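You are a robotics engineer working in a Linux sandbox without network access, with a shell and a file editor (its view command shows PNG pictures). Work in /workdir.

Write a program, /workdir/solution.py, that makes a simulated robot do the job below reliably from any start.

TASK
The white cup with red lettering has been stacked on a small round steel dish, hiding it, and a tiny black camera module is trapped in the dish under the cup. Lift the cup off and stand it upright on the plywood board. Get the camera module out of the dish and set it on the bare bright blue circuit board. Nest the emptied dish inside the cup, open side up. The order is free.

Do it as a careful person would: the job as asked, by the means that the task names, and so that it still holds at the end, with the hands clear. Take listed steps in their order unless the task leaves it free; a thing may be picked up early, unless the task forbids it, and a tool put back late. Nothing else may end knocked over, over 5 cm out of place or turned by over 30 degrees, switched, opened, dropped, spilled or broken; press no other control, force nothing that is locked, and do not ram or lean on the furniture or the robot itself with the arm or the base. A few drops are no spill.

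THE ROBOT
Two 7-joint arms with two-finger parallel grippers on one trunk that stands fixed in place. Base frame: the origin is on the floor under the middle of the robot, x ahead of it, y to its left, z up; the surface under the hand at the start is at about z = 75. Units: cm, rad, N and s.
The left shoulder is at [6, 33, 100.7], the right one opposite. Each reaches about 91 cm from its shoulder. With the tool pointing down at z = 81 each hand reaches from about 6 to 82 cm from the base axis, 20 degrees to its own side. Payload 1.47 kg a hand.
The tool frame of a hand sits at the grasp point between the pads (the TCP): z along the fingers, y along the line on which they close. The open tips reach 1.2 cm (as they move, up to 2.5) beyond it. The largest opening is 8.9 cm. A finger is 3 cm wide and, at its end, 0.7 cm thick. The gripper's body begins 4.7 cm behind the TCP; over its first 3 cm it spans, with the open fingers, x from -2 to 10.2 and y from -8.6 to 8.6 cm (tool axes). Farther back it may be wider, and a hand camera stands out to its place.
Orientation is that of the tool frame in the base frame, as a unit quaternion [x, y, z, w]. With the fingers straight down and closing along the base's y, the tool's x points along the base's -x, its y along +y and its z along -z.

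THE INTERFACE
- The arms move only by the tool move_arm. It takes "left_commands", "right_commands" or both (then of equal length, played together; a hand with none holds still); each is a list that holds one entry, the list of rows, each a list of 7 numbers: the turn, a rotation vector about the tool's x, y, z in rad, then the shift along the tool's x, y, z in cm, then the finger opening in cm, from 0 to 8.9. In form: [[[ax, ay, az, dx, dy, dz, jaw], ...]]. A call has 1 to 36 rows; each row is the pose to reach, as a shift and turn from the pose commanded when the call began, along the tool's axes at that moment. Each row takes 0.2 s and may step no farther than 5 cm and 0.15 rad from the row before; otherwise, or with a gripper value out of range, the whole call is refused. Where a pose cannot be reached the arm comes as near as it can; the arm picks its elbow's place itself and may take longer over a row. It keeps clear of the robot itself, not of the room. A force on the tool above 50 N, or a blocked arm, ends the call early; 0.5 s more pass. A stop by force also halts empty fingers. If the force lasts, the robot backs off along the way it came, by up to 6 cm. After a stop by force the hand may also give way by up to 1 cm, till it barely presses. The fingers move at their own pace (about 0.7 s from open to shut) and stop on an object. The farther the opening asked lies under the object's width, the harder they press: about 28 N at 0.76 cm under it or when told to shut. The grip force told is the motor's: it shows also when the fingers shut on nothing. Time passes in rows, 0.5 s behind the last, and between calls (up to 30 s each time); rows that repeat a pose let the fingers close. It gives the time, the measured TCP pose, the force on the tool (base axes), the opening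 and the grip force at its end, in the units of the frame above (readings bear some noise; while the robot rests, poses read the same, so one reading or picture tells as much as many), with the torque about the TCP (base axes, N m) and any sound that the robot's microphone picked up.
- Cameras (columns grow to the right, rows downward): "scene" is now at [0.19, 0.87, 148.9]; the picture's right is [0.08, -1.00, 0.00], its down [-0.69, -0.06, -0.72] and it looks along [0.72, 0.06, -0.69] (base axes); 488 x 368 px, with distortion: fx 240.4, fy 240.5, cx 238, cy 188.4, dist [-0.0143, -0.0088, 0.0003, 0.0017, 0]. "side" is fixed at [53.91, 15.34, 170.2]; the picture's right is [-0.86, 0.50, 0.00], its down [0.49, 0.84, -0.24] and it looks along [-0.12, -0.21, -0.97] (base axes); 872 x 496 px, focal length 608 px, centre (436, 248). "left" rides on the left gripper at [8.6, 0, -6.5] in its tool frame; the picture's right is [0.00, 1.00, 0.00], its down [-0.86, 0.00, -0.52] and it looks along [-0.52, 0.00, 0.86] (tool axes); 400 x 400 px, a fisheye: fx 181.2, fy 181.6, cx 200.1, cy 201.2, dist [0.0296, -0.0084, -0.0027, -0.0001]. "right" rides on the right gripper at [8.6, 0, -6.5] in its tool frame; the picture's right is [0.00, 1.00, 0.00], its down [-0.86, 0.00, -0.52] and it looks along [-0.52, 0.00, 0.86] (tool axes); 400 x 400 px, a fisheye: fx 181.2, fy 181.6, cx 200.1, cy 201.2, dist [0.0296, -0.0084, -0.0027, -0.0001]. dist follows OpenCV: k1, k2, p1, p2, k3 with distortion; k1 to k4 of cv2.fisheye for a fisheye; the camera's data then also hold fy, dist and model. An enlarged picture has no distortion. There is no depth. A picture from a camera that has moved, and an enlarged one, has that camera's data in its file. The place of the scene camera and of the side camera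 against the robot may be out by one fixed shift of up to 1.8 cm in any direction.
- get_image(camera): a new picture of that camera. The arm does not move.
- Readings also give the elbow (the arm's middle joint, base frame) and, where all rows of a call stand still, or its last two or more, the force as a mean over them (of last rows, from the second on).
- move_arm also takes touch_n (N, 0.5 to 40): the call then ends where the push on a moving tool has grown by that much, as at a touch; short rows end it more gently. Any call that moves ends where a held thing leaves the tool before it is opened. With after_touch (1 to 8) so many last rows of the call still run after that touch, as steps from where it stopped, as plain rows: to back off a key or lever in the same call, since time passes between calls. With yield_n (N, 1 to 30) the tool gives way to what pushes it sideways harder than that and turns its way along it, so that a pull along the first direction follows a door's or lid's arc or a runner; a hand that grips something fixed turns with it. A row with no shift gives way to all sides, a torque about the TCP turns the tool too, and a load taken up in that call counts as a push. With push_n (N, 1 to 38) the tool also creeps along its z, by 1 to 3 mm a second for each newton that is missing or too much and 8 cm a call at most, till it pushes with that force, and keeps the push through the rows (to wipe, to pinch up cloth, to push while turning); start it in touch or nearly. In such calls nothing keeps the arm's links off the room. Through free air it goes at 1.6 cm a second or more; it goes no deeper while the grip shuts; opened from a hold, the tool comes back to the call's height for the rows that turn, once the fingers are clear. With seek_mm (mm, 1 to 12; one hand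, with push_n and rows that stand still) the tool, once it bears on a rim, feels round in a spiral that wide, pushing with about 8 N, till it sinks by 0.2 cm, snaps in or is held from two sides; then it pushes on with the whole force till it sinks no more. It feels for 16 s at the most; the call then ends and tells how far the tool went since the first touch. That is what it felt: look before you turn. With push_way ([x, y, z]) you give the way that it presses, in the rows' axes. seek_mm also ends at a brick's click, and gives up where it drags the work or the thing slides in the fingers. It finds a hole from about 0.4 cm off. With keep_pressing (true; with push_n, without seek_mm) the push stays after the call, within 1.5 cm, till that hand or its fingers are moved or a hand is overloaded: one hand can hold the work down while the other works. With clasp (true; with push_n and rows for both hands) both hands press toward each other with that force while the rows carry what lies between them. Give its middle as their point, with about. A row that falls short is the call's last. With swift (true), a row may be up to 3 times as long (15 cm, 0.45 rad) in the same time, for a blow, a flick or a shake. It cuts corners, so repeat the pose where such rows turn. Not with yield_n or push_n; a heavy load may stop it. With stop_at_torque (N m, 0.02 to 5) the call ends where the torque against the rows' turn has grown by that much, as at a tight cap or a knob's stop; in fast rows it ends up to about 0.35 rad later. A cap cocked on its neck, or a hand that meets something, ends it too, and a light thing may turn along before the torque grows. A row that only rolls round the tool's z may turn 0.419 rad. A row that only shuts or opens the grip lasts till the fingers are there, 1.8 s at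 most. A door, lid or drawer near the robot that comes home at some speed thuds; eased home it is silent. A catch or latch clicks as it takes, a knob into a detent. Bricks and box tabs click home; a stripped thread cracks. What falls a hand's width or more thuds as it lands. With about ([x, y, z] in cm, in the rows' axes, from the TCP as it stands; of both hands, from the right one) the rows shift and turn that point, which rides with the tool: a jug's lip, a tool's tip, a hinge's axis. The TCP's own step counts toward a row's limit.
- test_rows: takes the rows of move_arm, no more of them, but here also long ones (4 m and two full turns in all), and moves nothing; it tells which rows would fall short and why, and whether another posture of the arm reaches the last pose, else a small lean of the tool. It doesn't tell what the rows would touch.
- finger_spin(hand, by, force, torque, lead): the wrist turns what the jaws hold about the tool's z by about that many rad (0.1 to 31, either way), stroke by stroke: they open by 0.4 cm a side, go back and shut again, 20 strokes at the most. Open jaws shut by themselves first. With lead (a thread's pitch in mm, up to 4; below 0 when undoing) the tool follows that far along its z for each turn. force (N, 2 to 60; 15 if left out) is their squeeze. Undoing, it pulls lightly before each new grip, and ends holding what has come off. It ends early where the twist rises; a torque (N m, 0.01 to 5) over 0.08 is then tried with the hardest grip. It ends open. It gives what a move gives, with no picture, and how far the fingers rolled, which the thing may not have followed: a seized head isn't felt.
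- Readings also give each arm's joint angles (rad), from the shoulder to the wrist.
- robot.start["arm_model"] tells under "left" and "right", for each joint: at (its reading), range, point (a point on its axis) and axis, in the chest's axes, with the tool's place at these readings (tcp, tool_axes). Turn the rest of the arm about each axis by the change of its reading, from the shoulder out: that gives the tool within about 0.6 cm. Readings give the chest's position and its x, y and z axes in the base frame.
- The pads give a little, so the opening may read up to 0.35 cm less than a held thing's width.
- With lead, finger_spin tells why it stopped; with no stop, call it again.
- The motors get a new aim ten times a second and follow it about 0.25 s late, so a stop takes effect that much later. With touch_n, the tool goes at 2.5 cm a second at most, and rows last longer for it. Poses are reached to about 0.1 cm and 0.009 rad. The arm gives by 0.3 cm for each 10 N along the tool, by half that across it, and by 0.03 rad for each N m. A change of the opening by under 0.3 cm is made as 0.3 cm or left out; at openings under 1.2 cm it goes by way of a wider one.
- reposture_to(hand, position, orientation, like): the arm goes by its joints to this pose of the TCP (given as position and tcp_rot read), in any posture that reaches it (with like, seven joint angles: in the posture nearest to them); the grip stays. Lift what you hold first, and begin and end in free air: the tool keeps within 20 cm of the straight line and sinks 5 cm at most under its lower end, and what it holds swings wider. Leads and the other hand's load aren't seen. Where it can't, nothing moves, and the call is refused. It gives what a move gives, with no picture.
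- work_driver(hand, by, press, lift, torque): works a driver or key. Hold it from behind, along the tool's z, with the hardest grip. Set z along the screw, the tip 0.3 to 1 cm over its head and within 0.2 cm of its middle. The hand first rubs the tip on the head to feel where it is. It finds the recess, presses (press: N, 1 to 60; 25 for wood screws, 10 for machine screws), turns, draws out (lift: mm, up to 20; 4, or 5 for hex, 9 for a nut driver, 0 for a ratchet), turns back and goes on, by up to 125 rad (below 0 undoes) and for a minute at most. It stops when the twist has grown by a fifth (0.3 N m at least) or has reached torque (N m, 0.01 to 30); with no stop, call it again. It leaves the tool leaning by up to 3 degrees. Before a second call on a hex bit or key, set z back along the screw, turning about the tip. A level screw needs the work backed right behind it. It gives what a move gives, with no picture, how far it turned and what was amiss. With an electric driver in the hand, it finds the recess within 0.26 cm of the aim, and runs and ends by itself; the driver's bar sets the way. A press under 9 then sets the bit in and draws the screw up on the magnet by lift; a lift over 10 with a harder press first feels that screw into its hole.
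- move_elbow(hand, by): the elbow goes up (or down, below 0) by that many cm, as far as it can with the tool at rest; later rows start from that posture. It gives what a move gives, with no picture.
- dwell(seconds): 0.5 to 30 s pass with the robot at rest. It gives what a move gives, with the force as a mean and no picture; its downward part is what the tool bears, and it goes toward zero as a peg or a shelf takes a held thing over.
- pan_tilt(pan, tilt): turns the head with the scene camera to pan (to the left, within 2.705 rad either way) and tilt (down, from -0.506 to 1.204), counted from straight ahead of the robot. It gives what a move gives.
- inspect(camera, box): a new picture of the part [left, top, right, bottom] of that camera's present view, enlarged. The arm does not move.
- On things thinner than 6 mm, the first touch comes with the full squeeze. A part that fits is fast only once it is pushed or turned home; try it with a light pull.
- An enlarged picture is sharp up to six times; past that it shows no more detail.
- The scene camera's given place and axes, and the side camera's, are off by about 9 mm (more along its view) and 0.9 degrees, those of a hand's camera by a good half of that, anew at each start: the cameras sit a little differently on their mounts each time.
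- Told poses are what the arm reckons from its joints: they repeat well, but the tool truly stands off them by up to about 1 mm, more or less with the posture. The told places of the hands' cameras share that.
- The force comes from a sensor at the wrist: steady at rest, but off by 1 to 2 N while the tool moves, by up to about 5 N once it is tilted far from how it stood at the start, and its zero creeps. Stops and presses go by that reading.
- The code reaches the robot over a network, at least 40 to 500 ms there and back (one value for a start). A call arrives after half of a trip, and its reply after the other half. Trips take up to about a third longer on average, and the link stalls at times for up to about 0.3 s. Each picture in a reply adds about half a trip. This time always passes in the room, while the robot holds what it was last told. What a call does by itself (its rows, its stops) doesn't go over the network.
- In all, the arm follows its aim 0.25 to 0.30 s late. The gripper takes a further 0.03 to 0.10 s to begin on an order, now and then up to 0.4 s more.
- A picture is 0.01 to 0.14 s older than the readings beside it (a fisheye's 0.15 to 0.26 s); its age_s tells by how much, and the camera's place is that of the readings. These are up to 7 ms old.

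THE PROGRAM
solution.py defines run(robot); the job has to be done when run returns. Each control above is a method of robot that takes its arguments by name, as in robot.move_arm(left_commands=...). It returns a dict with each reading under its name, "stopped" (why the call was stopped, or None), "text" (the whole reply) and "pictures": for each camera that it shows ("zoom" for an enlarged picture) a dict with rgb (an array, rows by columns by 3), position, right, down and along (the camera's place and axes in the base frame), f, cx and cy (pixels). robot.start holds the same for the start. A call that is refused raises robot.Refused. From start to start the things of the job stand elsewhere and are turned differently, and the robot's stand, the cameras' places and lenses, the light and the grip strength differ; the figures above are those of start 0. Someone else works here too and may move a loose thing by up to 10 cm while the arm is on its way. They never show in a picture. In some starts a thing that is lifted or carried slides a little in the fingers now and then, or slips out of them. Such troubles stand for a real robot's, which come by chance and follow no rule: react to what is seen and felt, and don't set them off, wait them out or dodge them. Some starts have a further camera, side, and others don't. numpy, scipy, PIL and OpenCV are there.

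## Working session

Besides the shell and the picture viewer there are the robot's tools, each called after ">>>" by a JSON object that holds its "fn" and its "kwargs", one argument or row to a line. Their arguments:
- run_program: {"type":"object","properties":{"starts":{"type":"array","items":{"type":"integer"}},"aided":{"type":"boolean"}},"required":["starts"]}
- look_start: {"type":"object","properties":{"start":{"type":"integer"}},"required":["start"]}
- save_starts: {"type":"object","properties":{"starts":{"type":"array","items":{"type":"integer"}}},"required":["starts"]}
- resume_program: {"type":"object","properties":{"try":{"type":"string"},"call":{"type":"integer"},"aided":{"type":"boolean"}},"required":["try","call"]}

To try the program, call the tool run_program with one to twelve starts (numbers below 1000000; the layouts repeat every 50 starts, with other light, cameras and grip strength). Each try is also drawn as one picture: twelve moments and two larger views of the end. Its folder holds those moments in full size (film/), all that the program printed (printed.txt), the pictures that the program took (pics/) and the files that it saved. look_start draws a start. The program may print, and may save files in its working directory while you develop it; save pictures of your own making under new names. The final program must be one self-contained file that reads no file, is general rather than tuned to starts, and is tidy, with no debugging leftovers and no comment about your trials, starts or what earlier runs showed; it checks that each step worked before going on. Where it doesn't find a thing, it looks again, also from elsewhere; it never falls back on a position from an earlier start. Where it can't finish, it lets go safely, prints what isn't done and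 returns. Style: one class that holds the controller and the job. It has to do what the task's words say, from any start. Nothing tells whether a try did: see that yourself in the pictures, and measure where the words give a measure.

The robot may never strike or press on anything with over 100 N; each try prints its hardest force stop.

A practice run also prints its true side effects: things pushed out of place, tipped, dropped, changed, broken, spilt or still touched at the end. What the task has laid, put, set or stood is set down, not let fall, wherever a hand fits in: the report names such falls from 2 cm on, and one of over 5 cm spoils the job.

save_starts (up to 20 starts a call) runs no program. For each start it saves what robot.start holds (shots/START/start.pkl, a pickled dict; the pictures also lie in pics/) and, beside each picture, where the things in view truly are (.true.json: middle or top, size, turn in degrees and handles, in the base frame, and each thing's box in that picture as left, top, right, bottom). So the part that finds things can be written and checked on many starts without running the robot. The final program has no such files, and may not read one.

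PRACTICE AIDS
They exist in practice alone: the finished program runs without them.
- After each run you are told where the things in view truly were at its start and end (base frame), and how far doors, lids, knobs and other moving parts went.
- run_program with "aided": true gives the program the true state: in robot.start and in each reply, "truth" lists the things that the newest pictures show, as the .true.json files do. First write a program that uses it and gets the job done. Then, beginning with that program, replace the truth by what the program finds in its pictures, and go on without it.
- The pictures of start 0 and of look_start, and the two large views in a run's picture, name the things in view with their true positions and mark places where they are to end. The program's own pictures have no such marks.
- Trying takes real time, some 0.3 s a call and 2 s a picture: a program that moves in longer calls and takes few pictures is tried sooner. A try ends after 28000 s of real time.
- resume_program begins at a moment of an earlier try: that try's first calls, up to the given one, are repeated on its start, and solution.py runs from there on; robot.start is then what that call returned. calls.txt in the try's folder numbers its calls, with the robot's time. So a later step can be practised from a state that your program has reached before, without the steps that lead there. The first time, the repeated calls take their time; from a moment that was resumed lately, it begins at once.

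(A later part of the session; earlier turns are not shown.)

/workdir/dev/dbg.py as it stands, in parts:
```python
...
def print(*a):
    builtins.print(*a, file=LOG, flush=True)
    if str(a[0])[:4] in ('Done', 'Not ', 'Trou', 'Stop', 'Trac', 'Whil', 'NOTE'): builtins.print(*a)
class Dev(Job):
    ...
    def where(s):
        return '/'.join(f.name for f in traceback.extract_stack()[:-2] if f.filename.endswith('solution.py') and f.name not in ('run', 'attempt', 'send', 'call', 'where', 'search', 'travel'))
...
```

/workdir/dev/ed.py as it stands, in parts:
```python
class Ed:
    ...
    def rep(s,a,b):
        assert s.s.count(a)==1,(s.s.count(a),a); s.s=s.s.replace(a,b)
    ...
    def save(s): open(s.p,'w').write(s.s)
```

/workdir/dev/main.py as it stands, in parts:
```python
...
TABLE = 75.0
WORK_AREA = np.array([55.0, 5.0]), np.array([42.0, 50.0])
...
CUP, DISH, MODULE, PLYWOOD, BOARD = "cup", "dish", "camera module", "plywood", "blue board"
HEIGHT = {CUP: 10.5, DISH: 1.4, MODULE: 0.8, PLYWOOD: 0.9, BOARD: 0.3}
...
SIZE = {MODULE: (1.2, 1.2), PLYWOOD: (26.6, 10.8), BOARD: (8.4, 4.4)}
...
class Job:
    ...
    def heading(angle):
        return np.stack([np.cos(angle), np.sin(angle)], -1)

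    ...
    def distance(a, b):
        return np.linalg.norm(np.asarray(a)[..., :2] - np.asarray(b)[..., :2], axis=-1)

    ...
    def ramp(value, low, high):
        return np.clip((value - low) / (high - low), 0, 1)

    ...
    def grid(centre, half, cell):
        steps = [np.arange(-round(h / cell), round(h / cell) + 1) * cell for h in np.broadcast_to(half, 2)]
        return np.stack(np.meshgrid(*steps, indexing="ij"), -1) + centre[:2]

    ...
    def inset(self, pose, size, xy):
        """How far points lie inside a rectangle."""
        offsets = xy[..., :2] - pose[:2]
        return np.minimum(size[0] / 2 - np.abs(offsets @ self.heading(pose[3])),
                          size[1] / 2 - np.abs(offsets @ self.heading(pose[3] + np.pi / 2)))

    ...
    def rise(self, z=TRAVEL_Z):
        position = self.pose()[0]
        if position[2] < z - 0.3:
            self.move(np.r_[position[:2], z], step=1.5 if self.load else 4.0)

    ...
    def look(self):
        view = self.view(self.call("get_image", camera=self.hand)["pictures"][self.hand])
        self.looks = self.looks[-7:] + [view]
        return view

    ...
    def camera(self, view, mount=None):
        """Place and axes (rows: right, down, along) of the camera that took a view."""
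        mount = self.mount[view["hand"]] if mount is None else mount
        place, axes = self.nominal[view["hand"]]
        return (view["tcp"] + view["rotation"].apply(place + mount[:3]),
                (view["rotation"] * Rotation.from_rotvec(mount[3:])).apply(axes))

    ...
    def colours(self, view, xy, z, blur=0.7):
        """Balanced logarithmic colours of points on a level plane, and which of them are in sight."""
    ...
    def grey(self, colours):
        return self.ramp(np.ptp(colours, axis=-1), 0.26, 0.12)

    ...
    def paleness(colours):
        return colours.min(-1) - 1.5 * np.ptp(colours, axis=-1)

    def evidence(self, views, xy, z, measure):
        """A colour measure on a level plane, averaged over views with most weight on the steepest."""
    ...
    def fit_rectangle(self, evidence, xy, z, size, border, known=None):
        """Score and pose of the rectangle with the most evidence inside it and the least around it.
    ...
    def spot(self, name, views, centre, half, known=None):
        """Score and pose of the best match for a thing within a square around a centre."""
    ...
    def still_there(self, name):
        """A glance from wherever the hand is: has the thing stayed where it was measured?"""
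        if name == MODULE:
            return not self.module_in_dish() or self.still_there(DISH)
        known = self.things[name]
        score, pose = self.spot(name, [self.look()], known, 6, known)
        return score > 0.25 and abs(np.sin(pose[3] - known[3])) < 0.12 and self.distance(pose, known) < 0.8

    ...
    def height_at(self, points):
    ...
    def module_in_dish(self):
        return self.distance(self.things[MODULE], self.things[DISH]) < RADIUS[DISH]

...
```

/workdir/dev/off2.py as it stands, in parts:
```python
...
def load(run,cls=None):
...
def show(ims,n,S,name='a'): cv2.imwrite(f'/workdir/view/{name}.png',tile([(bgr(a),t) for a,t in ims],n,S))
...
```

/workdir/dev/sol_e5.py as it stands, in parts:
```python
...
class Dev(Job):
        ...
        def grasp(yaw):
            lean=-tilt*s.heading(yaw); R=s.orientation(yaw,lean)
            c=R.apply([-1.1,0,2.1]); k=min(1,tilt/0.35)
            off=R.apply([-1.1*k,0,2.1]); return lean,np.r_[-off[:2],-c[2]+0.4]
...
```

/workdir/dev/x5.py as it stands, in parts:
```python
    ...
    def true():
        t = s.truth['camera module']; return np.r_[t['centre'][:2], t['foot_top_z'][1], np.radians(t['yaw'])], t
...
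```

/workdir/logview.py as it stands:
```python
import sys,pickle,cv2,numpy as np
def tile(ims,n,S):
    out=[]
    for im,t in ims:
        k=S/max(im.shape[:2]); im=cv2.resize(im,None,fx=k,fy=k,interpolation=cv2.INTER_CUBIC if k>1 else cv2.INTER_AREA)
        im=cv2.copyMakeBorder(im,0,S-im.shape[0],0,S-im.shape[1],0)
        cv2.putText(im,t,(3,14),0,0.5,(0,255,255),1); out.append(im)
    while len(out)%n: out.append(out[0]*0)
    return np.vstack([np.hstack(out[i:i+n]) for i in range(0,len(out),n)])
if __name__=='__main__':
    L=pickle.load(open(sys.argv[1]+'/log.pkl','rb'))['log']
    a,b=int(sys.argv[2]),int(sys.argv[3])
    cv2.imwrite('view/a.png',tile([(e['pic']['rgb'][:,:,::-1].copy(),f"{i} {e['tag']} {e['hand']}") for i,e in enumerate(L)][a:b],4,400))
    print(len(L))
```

View /workdir/view/a.png

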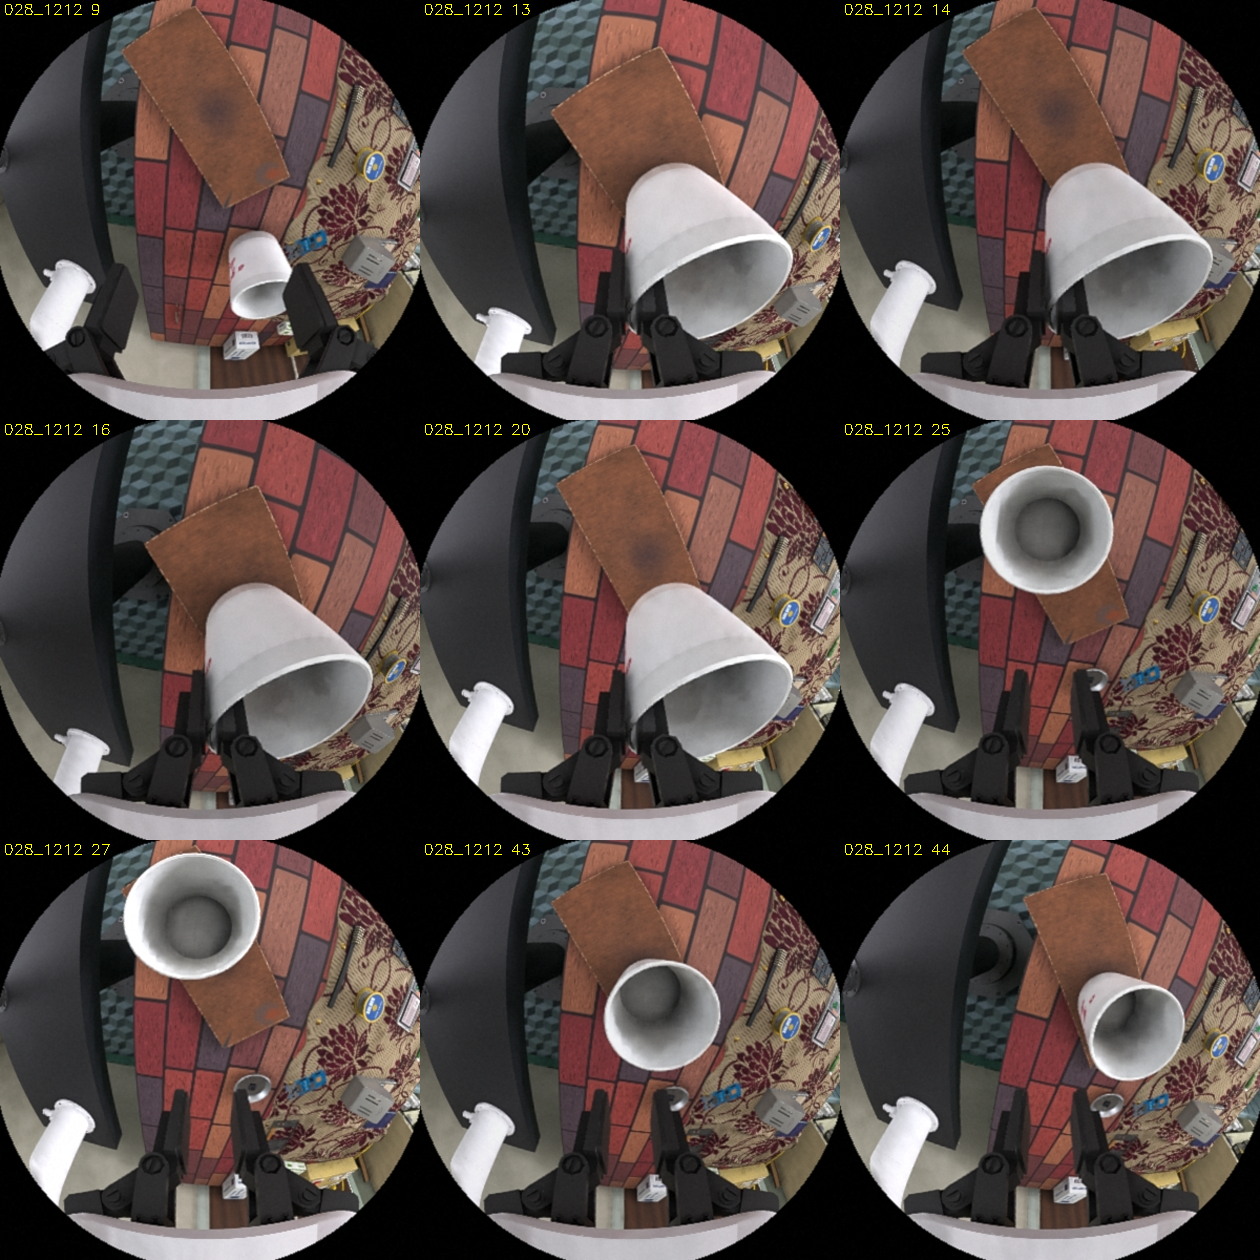

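```bash
cd /workdir; cat dev/ed.py; ls runs | sed 's/_.*//' | uniq -c | tail -12; nproc
cat > t23.py <<'EOF'
import sys; sys.path.insert(0,'dev')
from off2 import *
from multiprocessing import Pool
cv2.setNumThreads(1)
def one(r):
    try: s,V=load(r)
    except Exception as e: return []
    if len(s.surveyed)<8: return []
    first=s.spot(PLYWOOD,s.surveyed,*WORK_AREA)[1]
    out=[]; true=None
    for i,v in enumerate(V):
        if PLYWOOD not in v['things'] or v['rgb'].shape[0]!=400 or v.get('model')!='fisheye': continue
        tag=v['tag']
        if true is None:
            if 'stand_cup/locate/measure' in tag: true=s.spot(PLYWOOD,[v],first,1.5)[1]
            continue
        if not ('check_cup' in tag or 'stand_cup/approaches/still' in tag or 'approaches/locate' in tag): continue
        if s.distance(s.camera(v)[0],true)>14: continue
        z=TABLE+0.9; res=[]
        xy=s.grid(true,13+14.3,27.3/120)
        e=s.evidence([v],xy,z,s.wood)
        old=np.clip(s.evidence(s.surveyed,xy,z,s.wood),0,None)*(s.inset(first,SIZE[PLYWOOD],xy)<0)
        for ev in (e,e-old,np.where(e>0,e*(1-old),e), np.where(e>0,e*(1-s.ramp(old,0,0.3)),e)):
            sc,p=s.fit_rectangle(ev,xy,z,SIZE[PLYWOOD],1.5)
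            sk,pk=s.fit_rectangle(ev,xy,z,SIZE[PLYWOOD],1.5,true)
            res.append((sc,s.distance(p,true),abs(np.sin(p[3]-true[3])),pk is true or (s.distance(pk,true)<0.8 and abs(np.sin(pk[3]-true[3]))<0.12)))
        out.append((r[-13:],i,tag,res))
    return out
if __name__=='__main__':
    runs=[r for p in sys.argv[1:] for r in sorted(glob.glob('/workdir/runs/'+p))]
    with Pool(8) as P: R=[x for o in P.map(one,runs) for x in o]
    A=np.array([x[3] for x in R],float)
    print(len(R)); print('bad fits',(A[:,:,1]>1.5).sum(0),'not kept',(A[:,:,3]==0).sum(0),'min score',A[:,:,0].min(0), np.percentile(A[:,:,0],5,axis=0))
    for x,a in zip(R,A):
        if a[1:,1].max()>1.5: print(x[0],x[1],x[2][4:40],a[:,0],a[:,1],a[:,3])
EOF
time python t23.py '023_*' '024_*' '025_*' '026_*' '027_*' '028_*'
```

```text
class Ed:
    def __init__(s,p='/workdir/dev/main.py'): s.p=p; s.s=open(p).read()
    def rep(s,a,b):
        assert s.s.count(a)==1,(s.s.count(a),a); s.s=s.s.replace(a,b)
    def between(s,a,b,new):
        i=s.s.index(a); j=s.s.index(b,i); s.s=s.s[:i]+new+s.s[j:]
    def save(s): open(s.p,'w').write(s.s)
      1 017
      1 018
      6 019
      4 020
      4 021
     12 022
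     12 023
      6 024
      6 025
     12 026
      1 027
     12 028
2
212
bad fits [50 39 49 46] not kept [10  6  9  7] min score [0.37 0.36 0.37 0.37] [0.47 0.46 0.46 0.45]
023_start1029 13 stand_cup/approaches/still_there/loo [0.6  0.59 0.6  0.58] [4.56 4.56 4.56 4.56] [1. 1. 1. 1.]
/023_start720 12 stand_cup/approaches/still_there/loo [0.47 0.47 0.47 0.47] [7.56 7.56 7.56 7.56] [1. 1. 1. 1.]
/023_start826 13 stand_cup/approaches/still_there/loo [0.46 0.45 0.46 0.45] [3.68 3.68 3.68 3.68] [1. 1. 1. 1.]
/023_start826 54 stand_cup/approaches/still_there/loo [0.45 0.45 0.45 0.45] [3.23 3.23 3.23 3.23] [1. 1. 1. 1.]
/024_start734 114 nest_dish/approaches/locate/sight/lo [0.62 0.64 0.62 0.62] [1.83 0.68 1.83 1.83] [1. 1. 1. 1.]
/024_start822 13 stand_cup/approaches/still_there/loo [0.57 0.57 0.58 0.58] [3.56 2.85 3.36 3.36] [1. 1. 1. 1.]
/024_start826 13 stand_cup/approaches/still_there/loo [0.47 0.46 0.47 0.45] [3.81 3.81 3.81 3.81] [1. 1. 1. 1.]
/024_start833 13 stand_cup/approaches/still_there/loo [0.37 0.36 0.37 0.37] [9.97 9.97 9.97 9.97] [1. 1. 1. 1.]
/025_start741 14 check_cup/locate/sight/look [0.66 0.65 0.66 0.66] [1.73 1.73 1.73 1.73] [1. 1. 1. 1.]
/025_start741 16 check_cup/still_there/look [0.62 0.61 0.62 0.62] [1.73 1.73 1.73 1.73] [1. 1. 1. 1.]
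/025_start822 13 stand_cup/approaches/still_there/loo [0.54 0.52 0.53 0.52] [11.88  3.47 11.88  3.47] [1. 1. 1. 1.]
/025_start826 13 stand_cup/approaches/still_there/loo [0.46 0.45 0.45 0.44] [3.68 3.6  3.68 3.68] [1. 1. 1. 1.]
/025_start833 13 stand_cup/approaches/still_there/loo [0.38 0.37 0.38 0.38] [9.97 9.97 9.97 9.97] [1. 1. 1. 1.]
028_start1206 13 stand_cup/approaches/still_there/loo [0.55 0.55 0.55 0.55] [11.74  0.51 11.74  0.51] [1. 1. 1. 1.]
028_start1212 13 stand_cup/approaches/still_there/loo [0.48 0.46 0.47 0.46] [5.5 5.5 5.5 5.5] [0. 1. 0. 1.]
028_start1212 14 stand_cup/approaches/locate/sight/lo [0.78 0.8  0.78 0.78] [1.78 1.46 1.78 1.78] [1. 1. 1. 1.]
028_start1212 15 stand_cup/approaches/locate/measure/ [0.77 0.8  0.77 0.78] [1.78 1.46 1.78 1.78] [1. 1. 1. 1.]
028_start1212 16 stand_cup/approaches/still_there/loo [0.48 0.46 0.47 0.46] [5.7 5.7 5.7 5.7] [0. 0. 0. 0.]
028_start1212 17 stand_cup/approaches/locate/sight/lo [0.7  0.73 0.71 0.71] [2.91 1.46 2.91 1.46] [1. 1. 1. 1.]
028_start1212 18 stand_cup/approaches/locate/measure/ [0.72 0.74 0.72 0.73] [3.23 1.46 3.23 3.23] [1. 1. 1. 1.]
028_start1212 19 stand_cup/approaches/still_there/loo [0.46 0.44 0.45 0.44] [6.19 6.19 6.19 6.19] [0. 0. 0. 0.]
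028_start1212 20 stand_cup/approaches/locate/sight/lo [0.66 0.68 0.66 0.67] [2.59 2.59 2.59 2.59] [1. 1. 1. 1.]
028_start1212 21 stand_cup/approaches/locate/measure/ [0.68 0.7  0.69 0.69] [2.91 2.59 2.91 2.91] [1. 1. 1. 1.]
028_start1212 22 stand_cup/approaches/still_there/loo [0.44 0.43 0.44 0.43] [5.9 5.9 5.9 5.9] [0. 0. 0. 0.]
028_start1212 27 check_cup/locate/measure/look [0.61 0.61 0.61 0.61] [1.83 1.61 1.83 1.83] [1. 1. 1. 1.]
028_start1212 32 stand_cup/approaches/still_there/loo [0.4  0.38 0.39 0.38] [5.7 5.7 5.7 5.7] [0. 0. 0. 0.]
028_start1212 35 stand_cup/approaches/locate/measure/ [0.71 0.73 0.71 0.71] [2.91 0.82 2.59 2.59] [1. 1. 1. 1.]
028_start1212 37 stand_cup/approaches/locate/sight/lo [0.65 0.67 0.66 0.66] [2.59 2.28 2.59 2.59] [1. 1. 1. 1.]
028_start1212 38 stand_cup/approaches/locate/measure/ [0.64 0.66 0.64 0.65] [2.59 2.28 2.59 2.59] [1. 1. 1. 1.]
028_start1212 39 stand_cup/approaches/still_there/loo [0.47 0.5  0.48 0.48] [2.59 0.23 2.28 0.  ] [1. 1. 1. 1.]
028_start1212 42 check_cup/still_there/look [0.54 0.55 0.54 0.54] [1.64 1.46 1.64 1.64] [1. 1. 1. 1.]
028_start1212 43 check_cup/locate/sight/look [0.52 0.51 0.51 0.5 ] [7.63 2.16 7.63 7.63] [1. 1. 1. 1.]
028_start1212 44 check_cup/locate/measure/look [0.59 0.61 0.59 0.6 ] [3.41 3.09 3.41 3.41] [1. 1. 1. 1.]
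028_start1212 69 check_cup/locate/sight/look [0.57 0.56 0.57 0.55] [7.45 7.45 7.45 7.45] [1. 1. 1. 1.]
028_start1212 70 check_cup/locate/measure/look [0.61 0.61 0.6  0.6 ] [7.56 3.41 7.56 3.73] [1. 1. 1. 1.]
028_start1212 75 stand_cup/approaches/still_there/loo [0.55 0.56 0.54 0.55] [7.13 3.09 7.13 3.09] [1. 1. 1. 1.]
028_start1212 87 stand_cup/approaches/still_there/loo [0.51 0.5  0.51 0.49] [5.39 5.39 5.39 5.39] [0. 1. 0. 1.]
028_start1212 90 stand_cup/approaches/still_there/loo [0.51 0.5  0.51 0.49] [5.7 5.7 5.7 5.7] [0. 0. 0. 0.]
028_start1212 91 stand_cup/approaches/locate/sight/lo [0.72 0.74 0.72 0.72] [2.91 1.14 2.91 2.91] [1. 1. 1. 1.]
028_start1212 92 stand_cup/approaches/locate/measure/ [0.76 0.77 0.76 0.76] [2.91 2.91 2.91 2.91] [1. 1. 1. 1.]
028_start1212 93 stand_cup/approaches/still_there/loo [0.51 0.49 0.5  0.48] [5.7 5.7 5.7 5.7] [0. 0. 0. 0.]
028_start1214 12 stand_cup/approaches/still_there/loo [0.42 0.42 0.42 0.42] [9.4 9.4 9.4 9.4] [1. 1. 1. 1.]
028_start1214 13 stand_cup/approaches/still_there/loo [0.6 0.6 0.6 0.6] [1.66 1.66 1.66 1.66] [1. 1. 1. 1.]
028_start1214 14 check_cup/locate/sight/look [0.69 0.69 0.69 0.69] [1.61 1.61 1.61 1.61] [1. 1. 1. 1.]
028_start1214 16 check_cup/still_there/look [0.67 0.67 0.67 0.67] [1.82 1.82 1.82 1.82] [1. 1. 1. 1.]
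028_start1214 38 check_cup/locate/sight/look [0.68 0.68 0.68 0.68] [1.82 1.82 1.82 1.82] [1. 1. 1. 1.]
028_start1214 40 check_cup/still_there/look [0.68 0.68 0.68 0.68] [1.82 1.82 1.82 1.82] [1. 1. 1. 1.]
028_start1217 13 stand_cup/approaches/still_there/loo [0.61 0.6  0.6  0.58] [3.05 3.05 3.05 3.05] [0. 1. 1. 1.]
028_start1218 13 stand_cup/approaches/still_there/loo [0.5  0.48 0.5  0.48] [4.18 3.97 4.18 3.97] [1. 1. 1. 1.]
real	3m47.554s
user	6m29.:00s
sys	0m3.072s
```

```bash
cd /workdir; cat > t24.py <<'EOF'
import sys; sys.path.insert(0,'dev')
from off2 import *
ims=[]
for run,idx in (('028_start1212',(9,16,43)),('028_start1217',(13,)),('025_start833',(13,)),('028_start1214',(12,))):
    s,V=load(run)
    first=s.spot(PLYWOOD,s.surveyed,*WORK_AREA)[1]
    for i in idx:
        v=V[i]; z=TABLE+0.9
        xy=s.grid(first,20,0.2)
        c,seen=s.colours(v,xy,z)
        ims.append((np.exp(c)*150*seen[...,None],f'{run[-4:]} {i}'))
        e=s.evidence([v],xy,z,s.wood)
        im=np.dstack([128+127*e]*3); im[np.abs(s.inset(first,SIZE[PLYWOOD],xy))<0.1]=(255,0,0)
        ims.append((im,'wood'))
show(ims,4,315)
EOF
python t24.py
```

```text
(no output)
```

View /workdir/view/a.png

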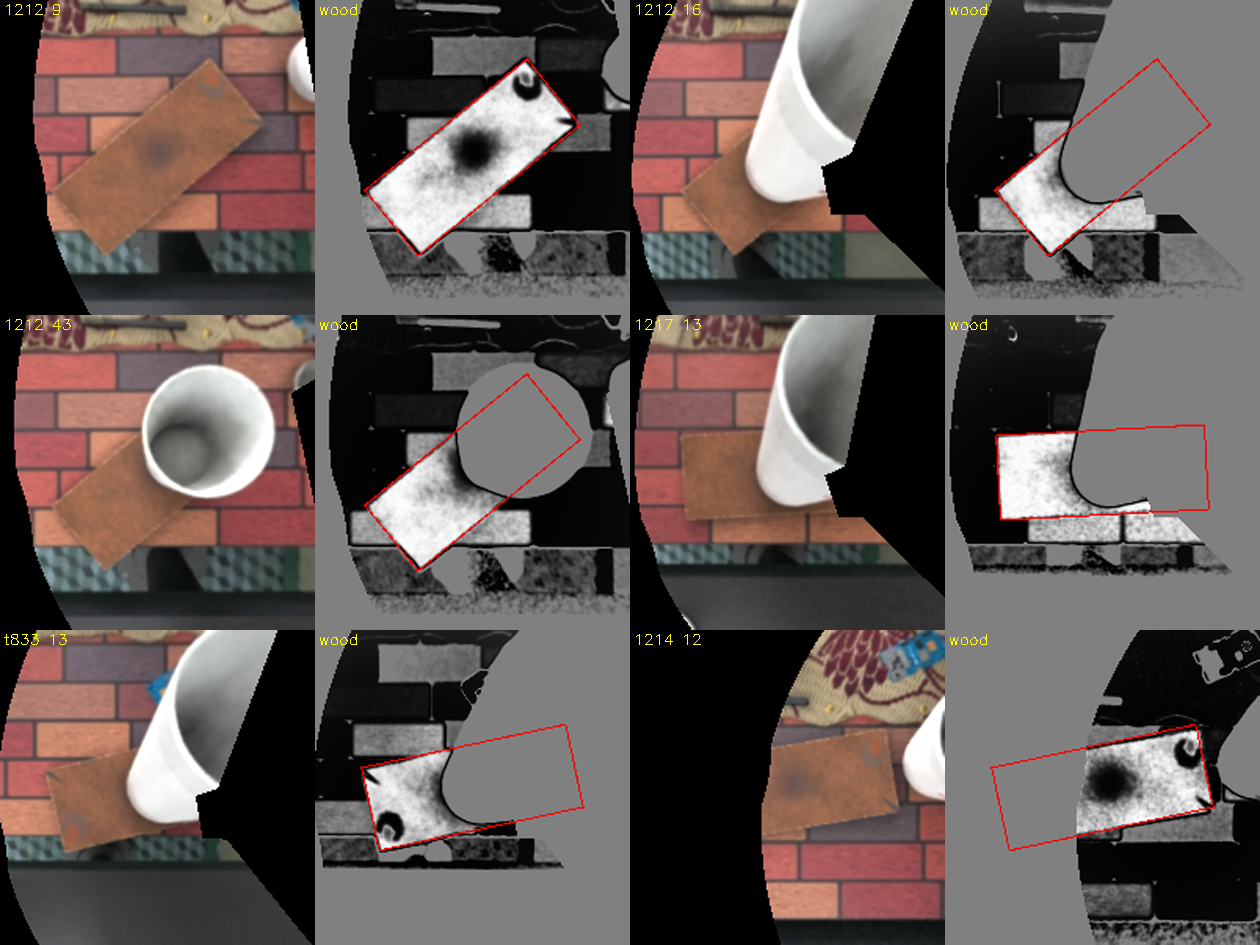

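```bash
cd /workdir; cat > t25.py <<'EOF'
import sys; sys.path.insert(0,'dev')
from off2 import *
from multiprocessing import Pool
cv2.setNumThreads(1)
def stat(then,now,zone):
    a=(then*now)[zone]
    return -np.minimum(a,0).sum()/(np.abs(a).sum()+1e-9), np.abs(a).mean()
def one(r):
    try: s,V=load(r)
    except Exception as e: return []
    if len(s.surveyed)<8: return []
    out=[]; true=None; rng=np.random.default_rng(0)
    for i,v in enumerate(V):
        if PLYWOOD not in v['things'] or v['rgb'].shape[0]!=400 or v.get('model')!='fisheye': continue
        tag=v['tag']
        if true is None:
            if 'stand_cup/locate/measure' in tag: true=s.spot(PLYWOOD,[v],v['things'][PLYWOOD],1.5)[1]; ref=v
            continue
        if not ('check_cup/still' in tag or 'stand_cup/approaches/still' in tag): continue
        if 'stand_cup' in tag and v['opening']>1.5: continue
        xy=s.grid(true,25,0.25); z=true[2]
        then,now=(s.evidence([w],xy,z,s.wood) for w in (ref,v))
        ins=s.inset(true,SIZE[PLYWOOD],xy); zone=ins>-2
        res=[*stat(then,now,zone)]
        vis=s.evidence([v],xy,z,lambda c:1-s.grey(c))
        for d in (2,4,8):
            st=[]
            for a in rng.uniform(0,6.28,4):
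                sh=d*s.heading(a)/0.25
                bg=np.where(ins>-0.3,ndimage.shift(then,(-60,0),order=0,cval=-1),then)
                m=ndimage.shift(ins>0,sh,order=0)
                st.append(stat(then,np.where(m,ndimage.shift(then,sh,order=0),bg)*vis,zone)[0])
            res.append(min(st))
        out.append((r[-13:],i,tag,res))
    return out
if __name__=='__main__':
    runs=[r for p in sys.argv[1:] for r in sorted(glob.glob('/workdir/runs/'+p))]
    with Pool(2) as P: R=[x for o in P.map(one,runs) for x in o]
    A=np.array([x[3] for x in R],float)
    np.set_printoptions(precision=3)
    print(len(R)); print(np.percentile(A,[0,5,50,95,100],axis=0))
    for k in np.argsort(-A[:,0])[:6]: print(R[k][:3],A[k])
EOF
time python t25.py '022_*' '023_*' '024_*' '025_*' '026_*' '027_*' '028_*'
```

```text
148
[[0.017 0.038 0.029 0.107 0.093]
 [0.023 0.172 0.093 0.142 0.268]
 [0.035 0.31  0.171 0.263 0.4  ]
 [0.082 0.387 0.22  0.353 0.533]
 [0.094 0.401 0.238 0.402 0.608]]
('/022_start102', 13, 'job/stand_cup/approaches/still_there/look') [0.094 0.359 0.104 0.19  0.313]
('028_start1212', 19, 'job/stand_cup/approaches/still_there/look') [0.09  0.131 0.065 0.127 0.551]
('028_start1212', 36, 'job/stand_cup/approaches/still_there/look') [0.09  0.038 0.153 0.115 0.093]
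('028_start1147', 13, 'job/stand_cup/approaches/still_there/look') [0.088 0.332 0.152 0.229 0.42 ]
('/022_start830', 13, 'job/stand_cup/approaches/still_there/look') [0.087 0.313 0.134 0.25  0.203]
('028_start1212', 76, 'job/stand_cup/approaches/still_there/look') [0.087 0.11  0.096 0.392 0.527]
real	0m22.590s
user	0m42.210s
sys	0m1.741s
```

```bash
cd /workdir; python - <<'EOF'
s=open('t25.py').read()
s=s.replace("""    a=(then*now)[zone]
    return -np.minimum(a,0).sum()/(np.abs(a).sum()+1e-9), np.abs(a).mean()""","""    a=then*now*zone
    bad=ndimage.binary_opening(a<-0.3,iterations=2)
    return bad.sum()*0.0625, (a>0.3).sum()*0.0625""")
open('t25.py','w').write(s)
EOF
python t25.py '022_*' '023_*' '024_*' '025_*' '026_*' '027_*' '028_*'
```

```text
148
[[  0.     23.125   0.      0.      0.   ]
 [  0.     99.656   0.284  12.422  25.597]
 [  0.    169.375  17.531  35.438  60.594]
 [  3.947 204.522  28.375  55.997  84.562]
 [ 15.625 211.25   35.5    64.125  90.062]]
('/022_start102', 13, 'job/stand_cup/approaches/still_there/look') [ 15.625 180.062   5.875  30.688  36.375]
('/022_start830', 13, 'job/stand_cup/approaches/still_there/look') [ 14.438 160.375   4.75   28.688  13.938]
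('/022_start747', 13, 'job/stand_cup/approaches/still_there/look') [  7.75  171.562   5.562  14.375  81.188]
('028_start1147', 13, 'job/stand_cup/approaches/still_there/look') [  7.312 176.625   9.875  22.75   86.062]
('/024_start822', 13, 'job/stand_cup/approaches/still_there/look') [  6.688 150.625   4.75   20.312  19.25 ]
('/025_start822', 13, 'job/stand_cup/approaches/still_there/look') [  6.25  151.562   3.688  20.375  22.75 ]
```

```bash
cd /workdir; cat > t24.py <<'EOF'
import sys; sys.path.insert(0,'dev')
from off2 import *
ims=[]
for run,i in (('022_start102',13),('022_start830',13),('028_start1147',13)):
    s,V=load(run)
    ref=[v for v in V if 'stand_cup/locate/measure' in v['tag']][0]
    true=s.spot(PLYWOOD,[ref],ref['things'][PLYWOOD],1.5)[1]
    for v in (ref,V[i]):
        z=TABLE+0.9
        xy=s.grid(true,20,0.2)
        c,seen=s.colours(v,xy,z)
        ims.append((np.exp(c)*150*seen[...,None],f'{run[-4:]} {i}'))
        e=s.evidence([v],xy,z,s.wood)
        im=np.dstack([128+127*e]*3); im[np.abs(s.inset(true,SIZE[PLYWOOD],xy))<0.1]=(255,0,0)
        ims.append((im,'wood'))
show(ims,4,315)
EOF
python t24.py
```

```text
(no output)
```

View /workdir/view/a.png

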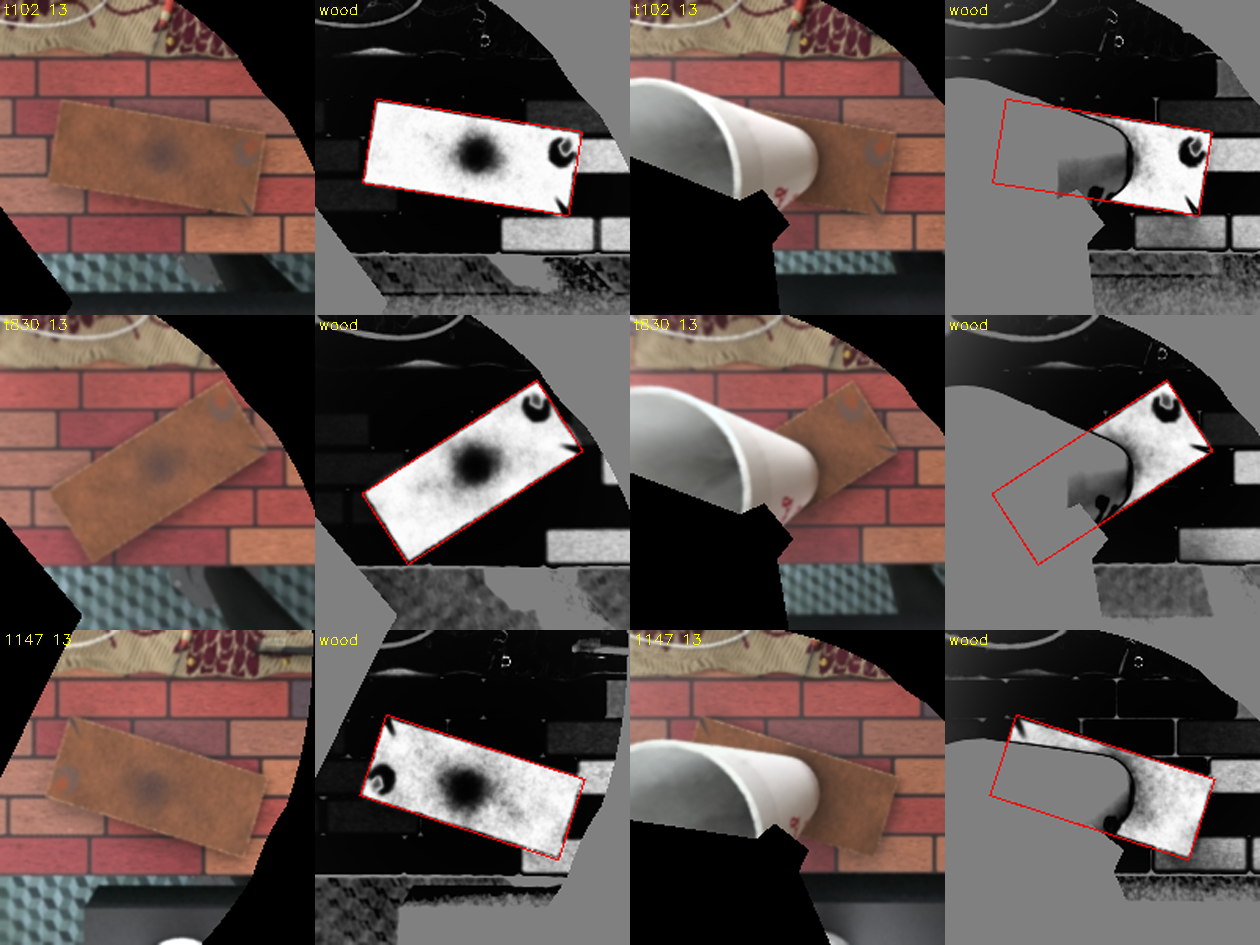

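```bash
cd /workdir; python - <<'EOF'
s=open('t25.py').read()
s=s.replace("zone=ins>-2","zone=(ins>-2)&~ndimage.binary_dilation(s.paleness(s.colours(v,xy,z)[0])>-0.45,iterations=5)")
open('t25.py','w').write(s)
EOF
python t25.py '022_*' '023_*' '024_*' '025_*' '026_*' '027_*' '028_*'
```

```text
148
[[  0.     11.875   0.      0.      0.   ]
 [  0.     93.197   0.     11.359  18.431]
 [  0.    146.781  14.281  30.688  45.688]
 [  0.    176.116  26.788  48.416  68.266]
 [  6.062 192.438  30.438  54.875  82.688]]
('/022_start747', 13, 'job/stand_cup/approaches/still_there/look') [  6.062 160.375   4.438   9.375  60.688]
('028_start1147', 13, 'job/stand_cup/approaches/still_there/look') [  5.438 165.688   9.875  17.688  63.812]
('023_start1040', 13, 'job/stand_cup/approaches/still_there/look') [  5.    192.438  17.375  48.938  43.25 ]
('/022_start102', 13, 'job/stand_cup/approaches/still_there/look') [  2.688 156.938   5.875  28.312  27.562]
('/022_start838', 13, 'job/stand_cup/approaches/still_there/look') [  1.125 139.688   0.     15.5    31.   ]
('/022_start830', 13, 'job/stand_cup/approaches/still_there/look') [  1.125 155.188   4.75   28.562  13.125]
```

```bash
cd /workdir; cp dev/main.py dev/main_v4.py; python - <<'EOF'
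import sys; sys.path.insert(0,'dev')
from ed import Ed
e=Ed()
e.rep("self.dish_upturned = self.dish_nested = self.cup_shifted = False","self.cup_lifted = self.cup_shifted = self.dish_upturned = self.dish_nested = False")
e.rep("self.surveyed, self.looks, self.heights, self.bare_board = [], [], None, None\n","self.surveyed, self.looks = [], []\n        self.heights = self.bare_board = self.plywood_view = None\n")
e.rep('''    def new_blocks(self''','''    def plywood_changes(self, view):
        """The area over which the wood colour has come or gone since the plywood was measured, the cup left aside."""
        plywood, cell = self.things[PLYWOOD], 0.25
        xy, z = self.grid(plywood, 17, cell), plywood[2]
        then, now = (self.evidence([each], xy, z, self.wood) for each in (self.plywood_view, view))
        cup = ndimage.binary_dilation(self.paleness(self.colours(view, xy, z)[0]) > -0.45, iterations=5)
        changed = (then * now < -0.3) & ~cup & (self.inset(plywood, SIZE[PLYWOOD], xy) > -2)
        return ndimage.binary_opening(changed, iterations=2).sum() * cell ** 2

    def new_blocks(self''')
e.rep("self.evidence(views, xy, z, self.wood), xy, z, SIZE[PLYWOOD], 1.5, known)","self.evidence(views, xy, z, self.wood), xy, z, SIZE[PLYWOOD], 1.5)")
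e.rep('''        if name == BOARD and score > 0.42:
            self.bare_board = self.bare_board or (view, exact)
        if name == MODULE and (score < 0.65 or self.distance(exact, pose) > 1 or self.height_at(exact[None]) > TABLE + 3):
            return None
        return exact if score > 0.42 else None
''','''        if score < (0.65 if name == MODULE else 0.42):
            return None
        if name == PLYWOOD:
            self.plywood_view = view
        elif name == BOARD:
            self.bare_board = self.bare_board or (view, exact)
        elif self.distance(exact, pose) > 1 or self.height_at(exact[None]) > TABLE + 3:
            return None
        return exact
''')
e.rep('''            return not self.module_in_dish() or self.still_there(DISH)
''','''            return not self.module_in_dish() or self.still_there(DISH)
        if name == PLYWOOD:
            return self.plywood_changes(self.look()) < 9
''')
e.rep('''            on_dish = cup[2] > TABLE + HEIGHT[CUP] + 0.7 and self.inset(self.things[PLYWOOD], SIZE[PLYWOOD], cup) < 0
            if DISH not in self.things or on_dish and self.distance(cup, self.things[DISH]) < 11:
''','''            if not self.cup_lifted:
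''')
e.rep('''        self.rise(grasp[2] + 1.4)
''','''        self.rise(grasp[2] + 1.4)
        self.cup_lifted = True
''')
e.save()
EOF
grep -n "check_cup" -A8 dev/main.py | head -24
```

```text
831:    def check_cup(self):
832-        if self.inset(self.things[PLYWOOD], SIZE[PLYWOOD], self.things[CUP]) < 0:
833-            return False
834-        self.take_hand_for(CUP)
835-        cup = self.locate(CUP)
836-        plywood = self.things[PLYWOOD] if self.still_there(PLYWOOD) else self.locate(PLYWOOD)
837-        return self.inset(plywood, SIZE[PLYWOOD], cup) > 3.5 and abs(cup[2] - HEIGHT[CUP] - plywood[2]) < 0.8
838-
839-    def cup_place(self, plywood):
--
1076:        steps = {"the cup standing on the plywood": (self.stand_cup, self.check_cup),
1077-                 "the camera module on the blue board": (self.set_module, self.check_module),
1078-                 "the dish nested in the cup": (self.nest_dish, self.check_dish)}
1079-        undone = list(steps)
1080-        try:
1081-            if self.attempt(self.survey, lambda: bool(self.things)):
1082-                # The second round confirms that everything still holds, and mends what does not.
1083-                for _ in range(2):
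1084-                    undone = [goal for goal, step in steps.items() if not self.attempt(*step)]
```

```bash
cd /workdir; python - <<'EOF'
import sys; sys.path.insert(0,'dev')
from ed import Ed
e=Ed()
e.rep("        if self.inset(self.things[PLYWOOD], SIZE[PLYWOOD], self.things[CUP]) < 0:\n","        if not self.cup_lifted or self.inset(self.things[PLYWOOD], SIZE[PLYWOOD], self.things[CUP]) < 0:\n")
e.save()
EOF
cat dev/main.py dev/dbg.py > solution.py; python -c "import solution"
```

```text
(no output)
```

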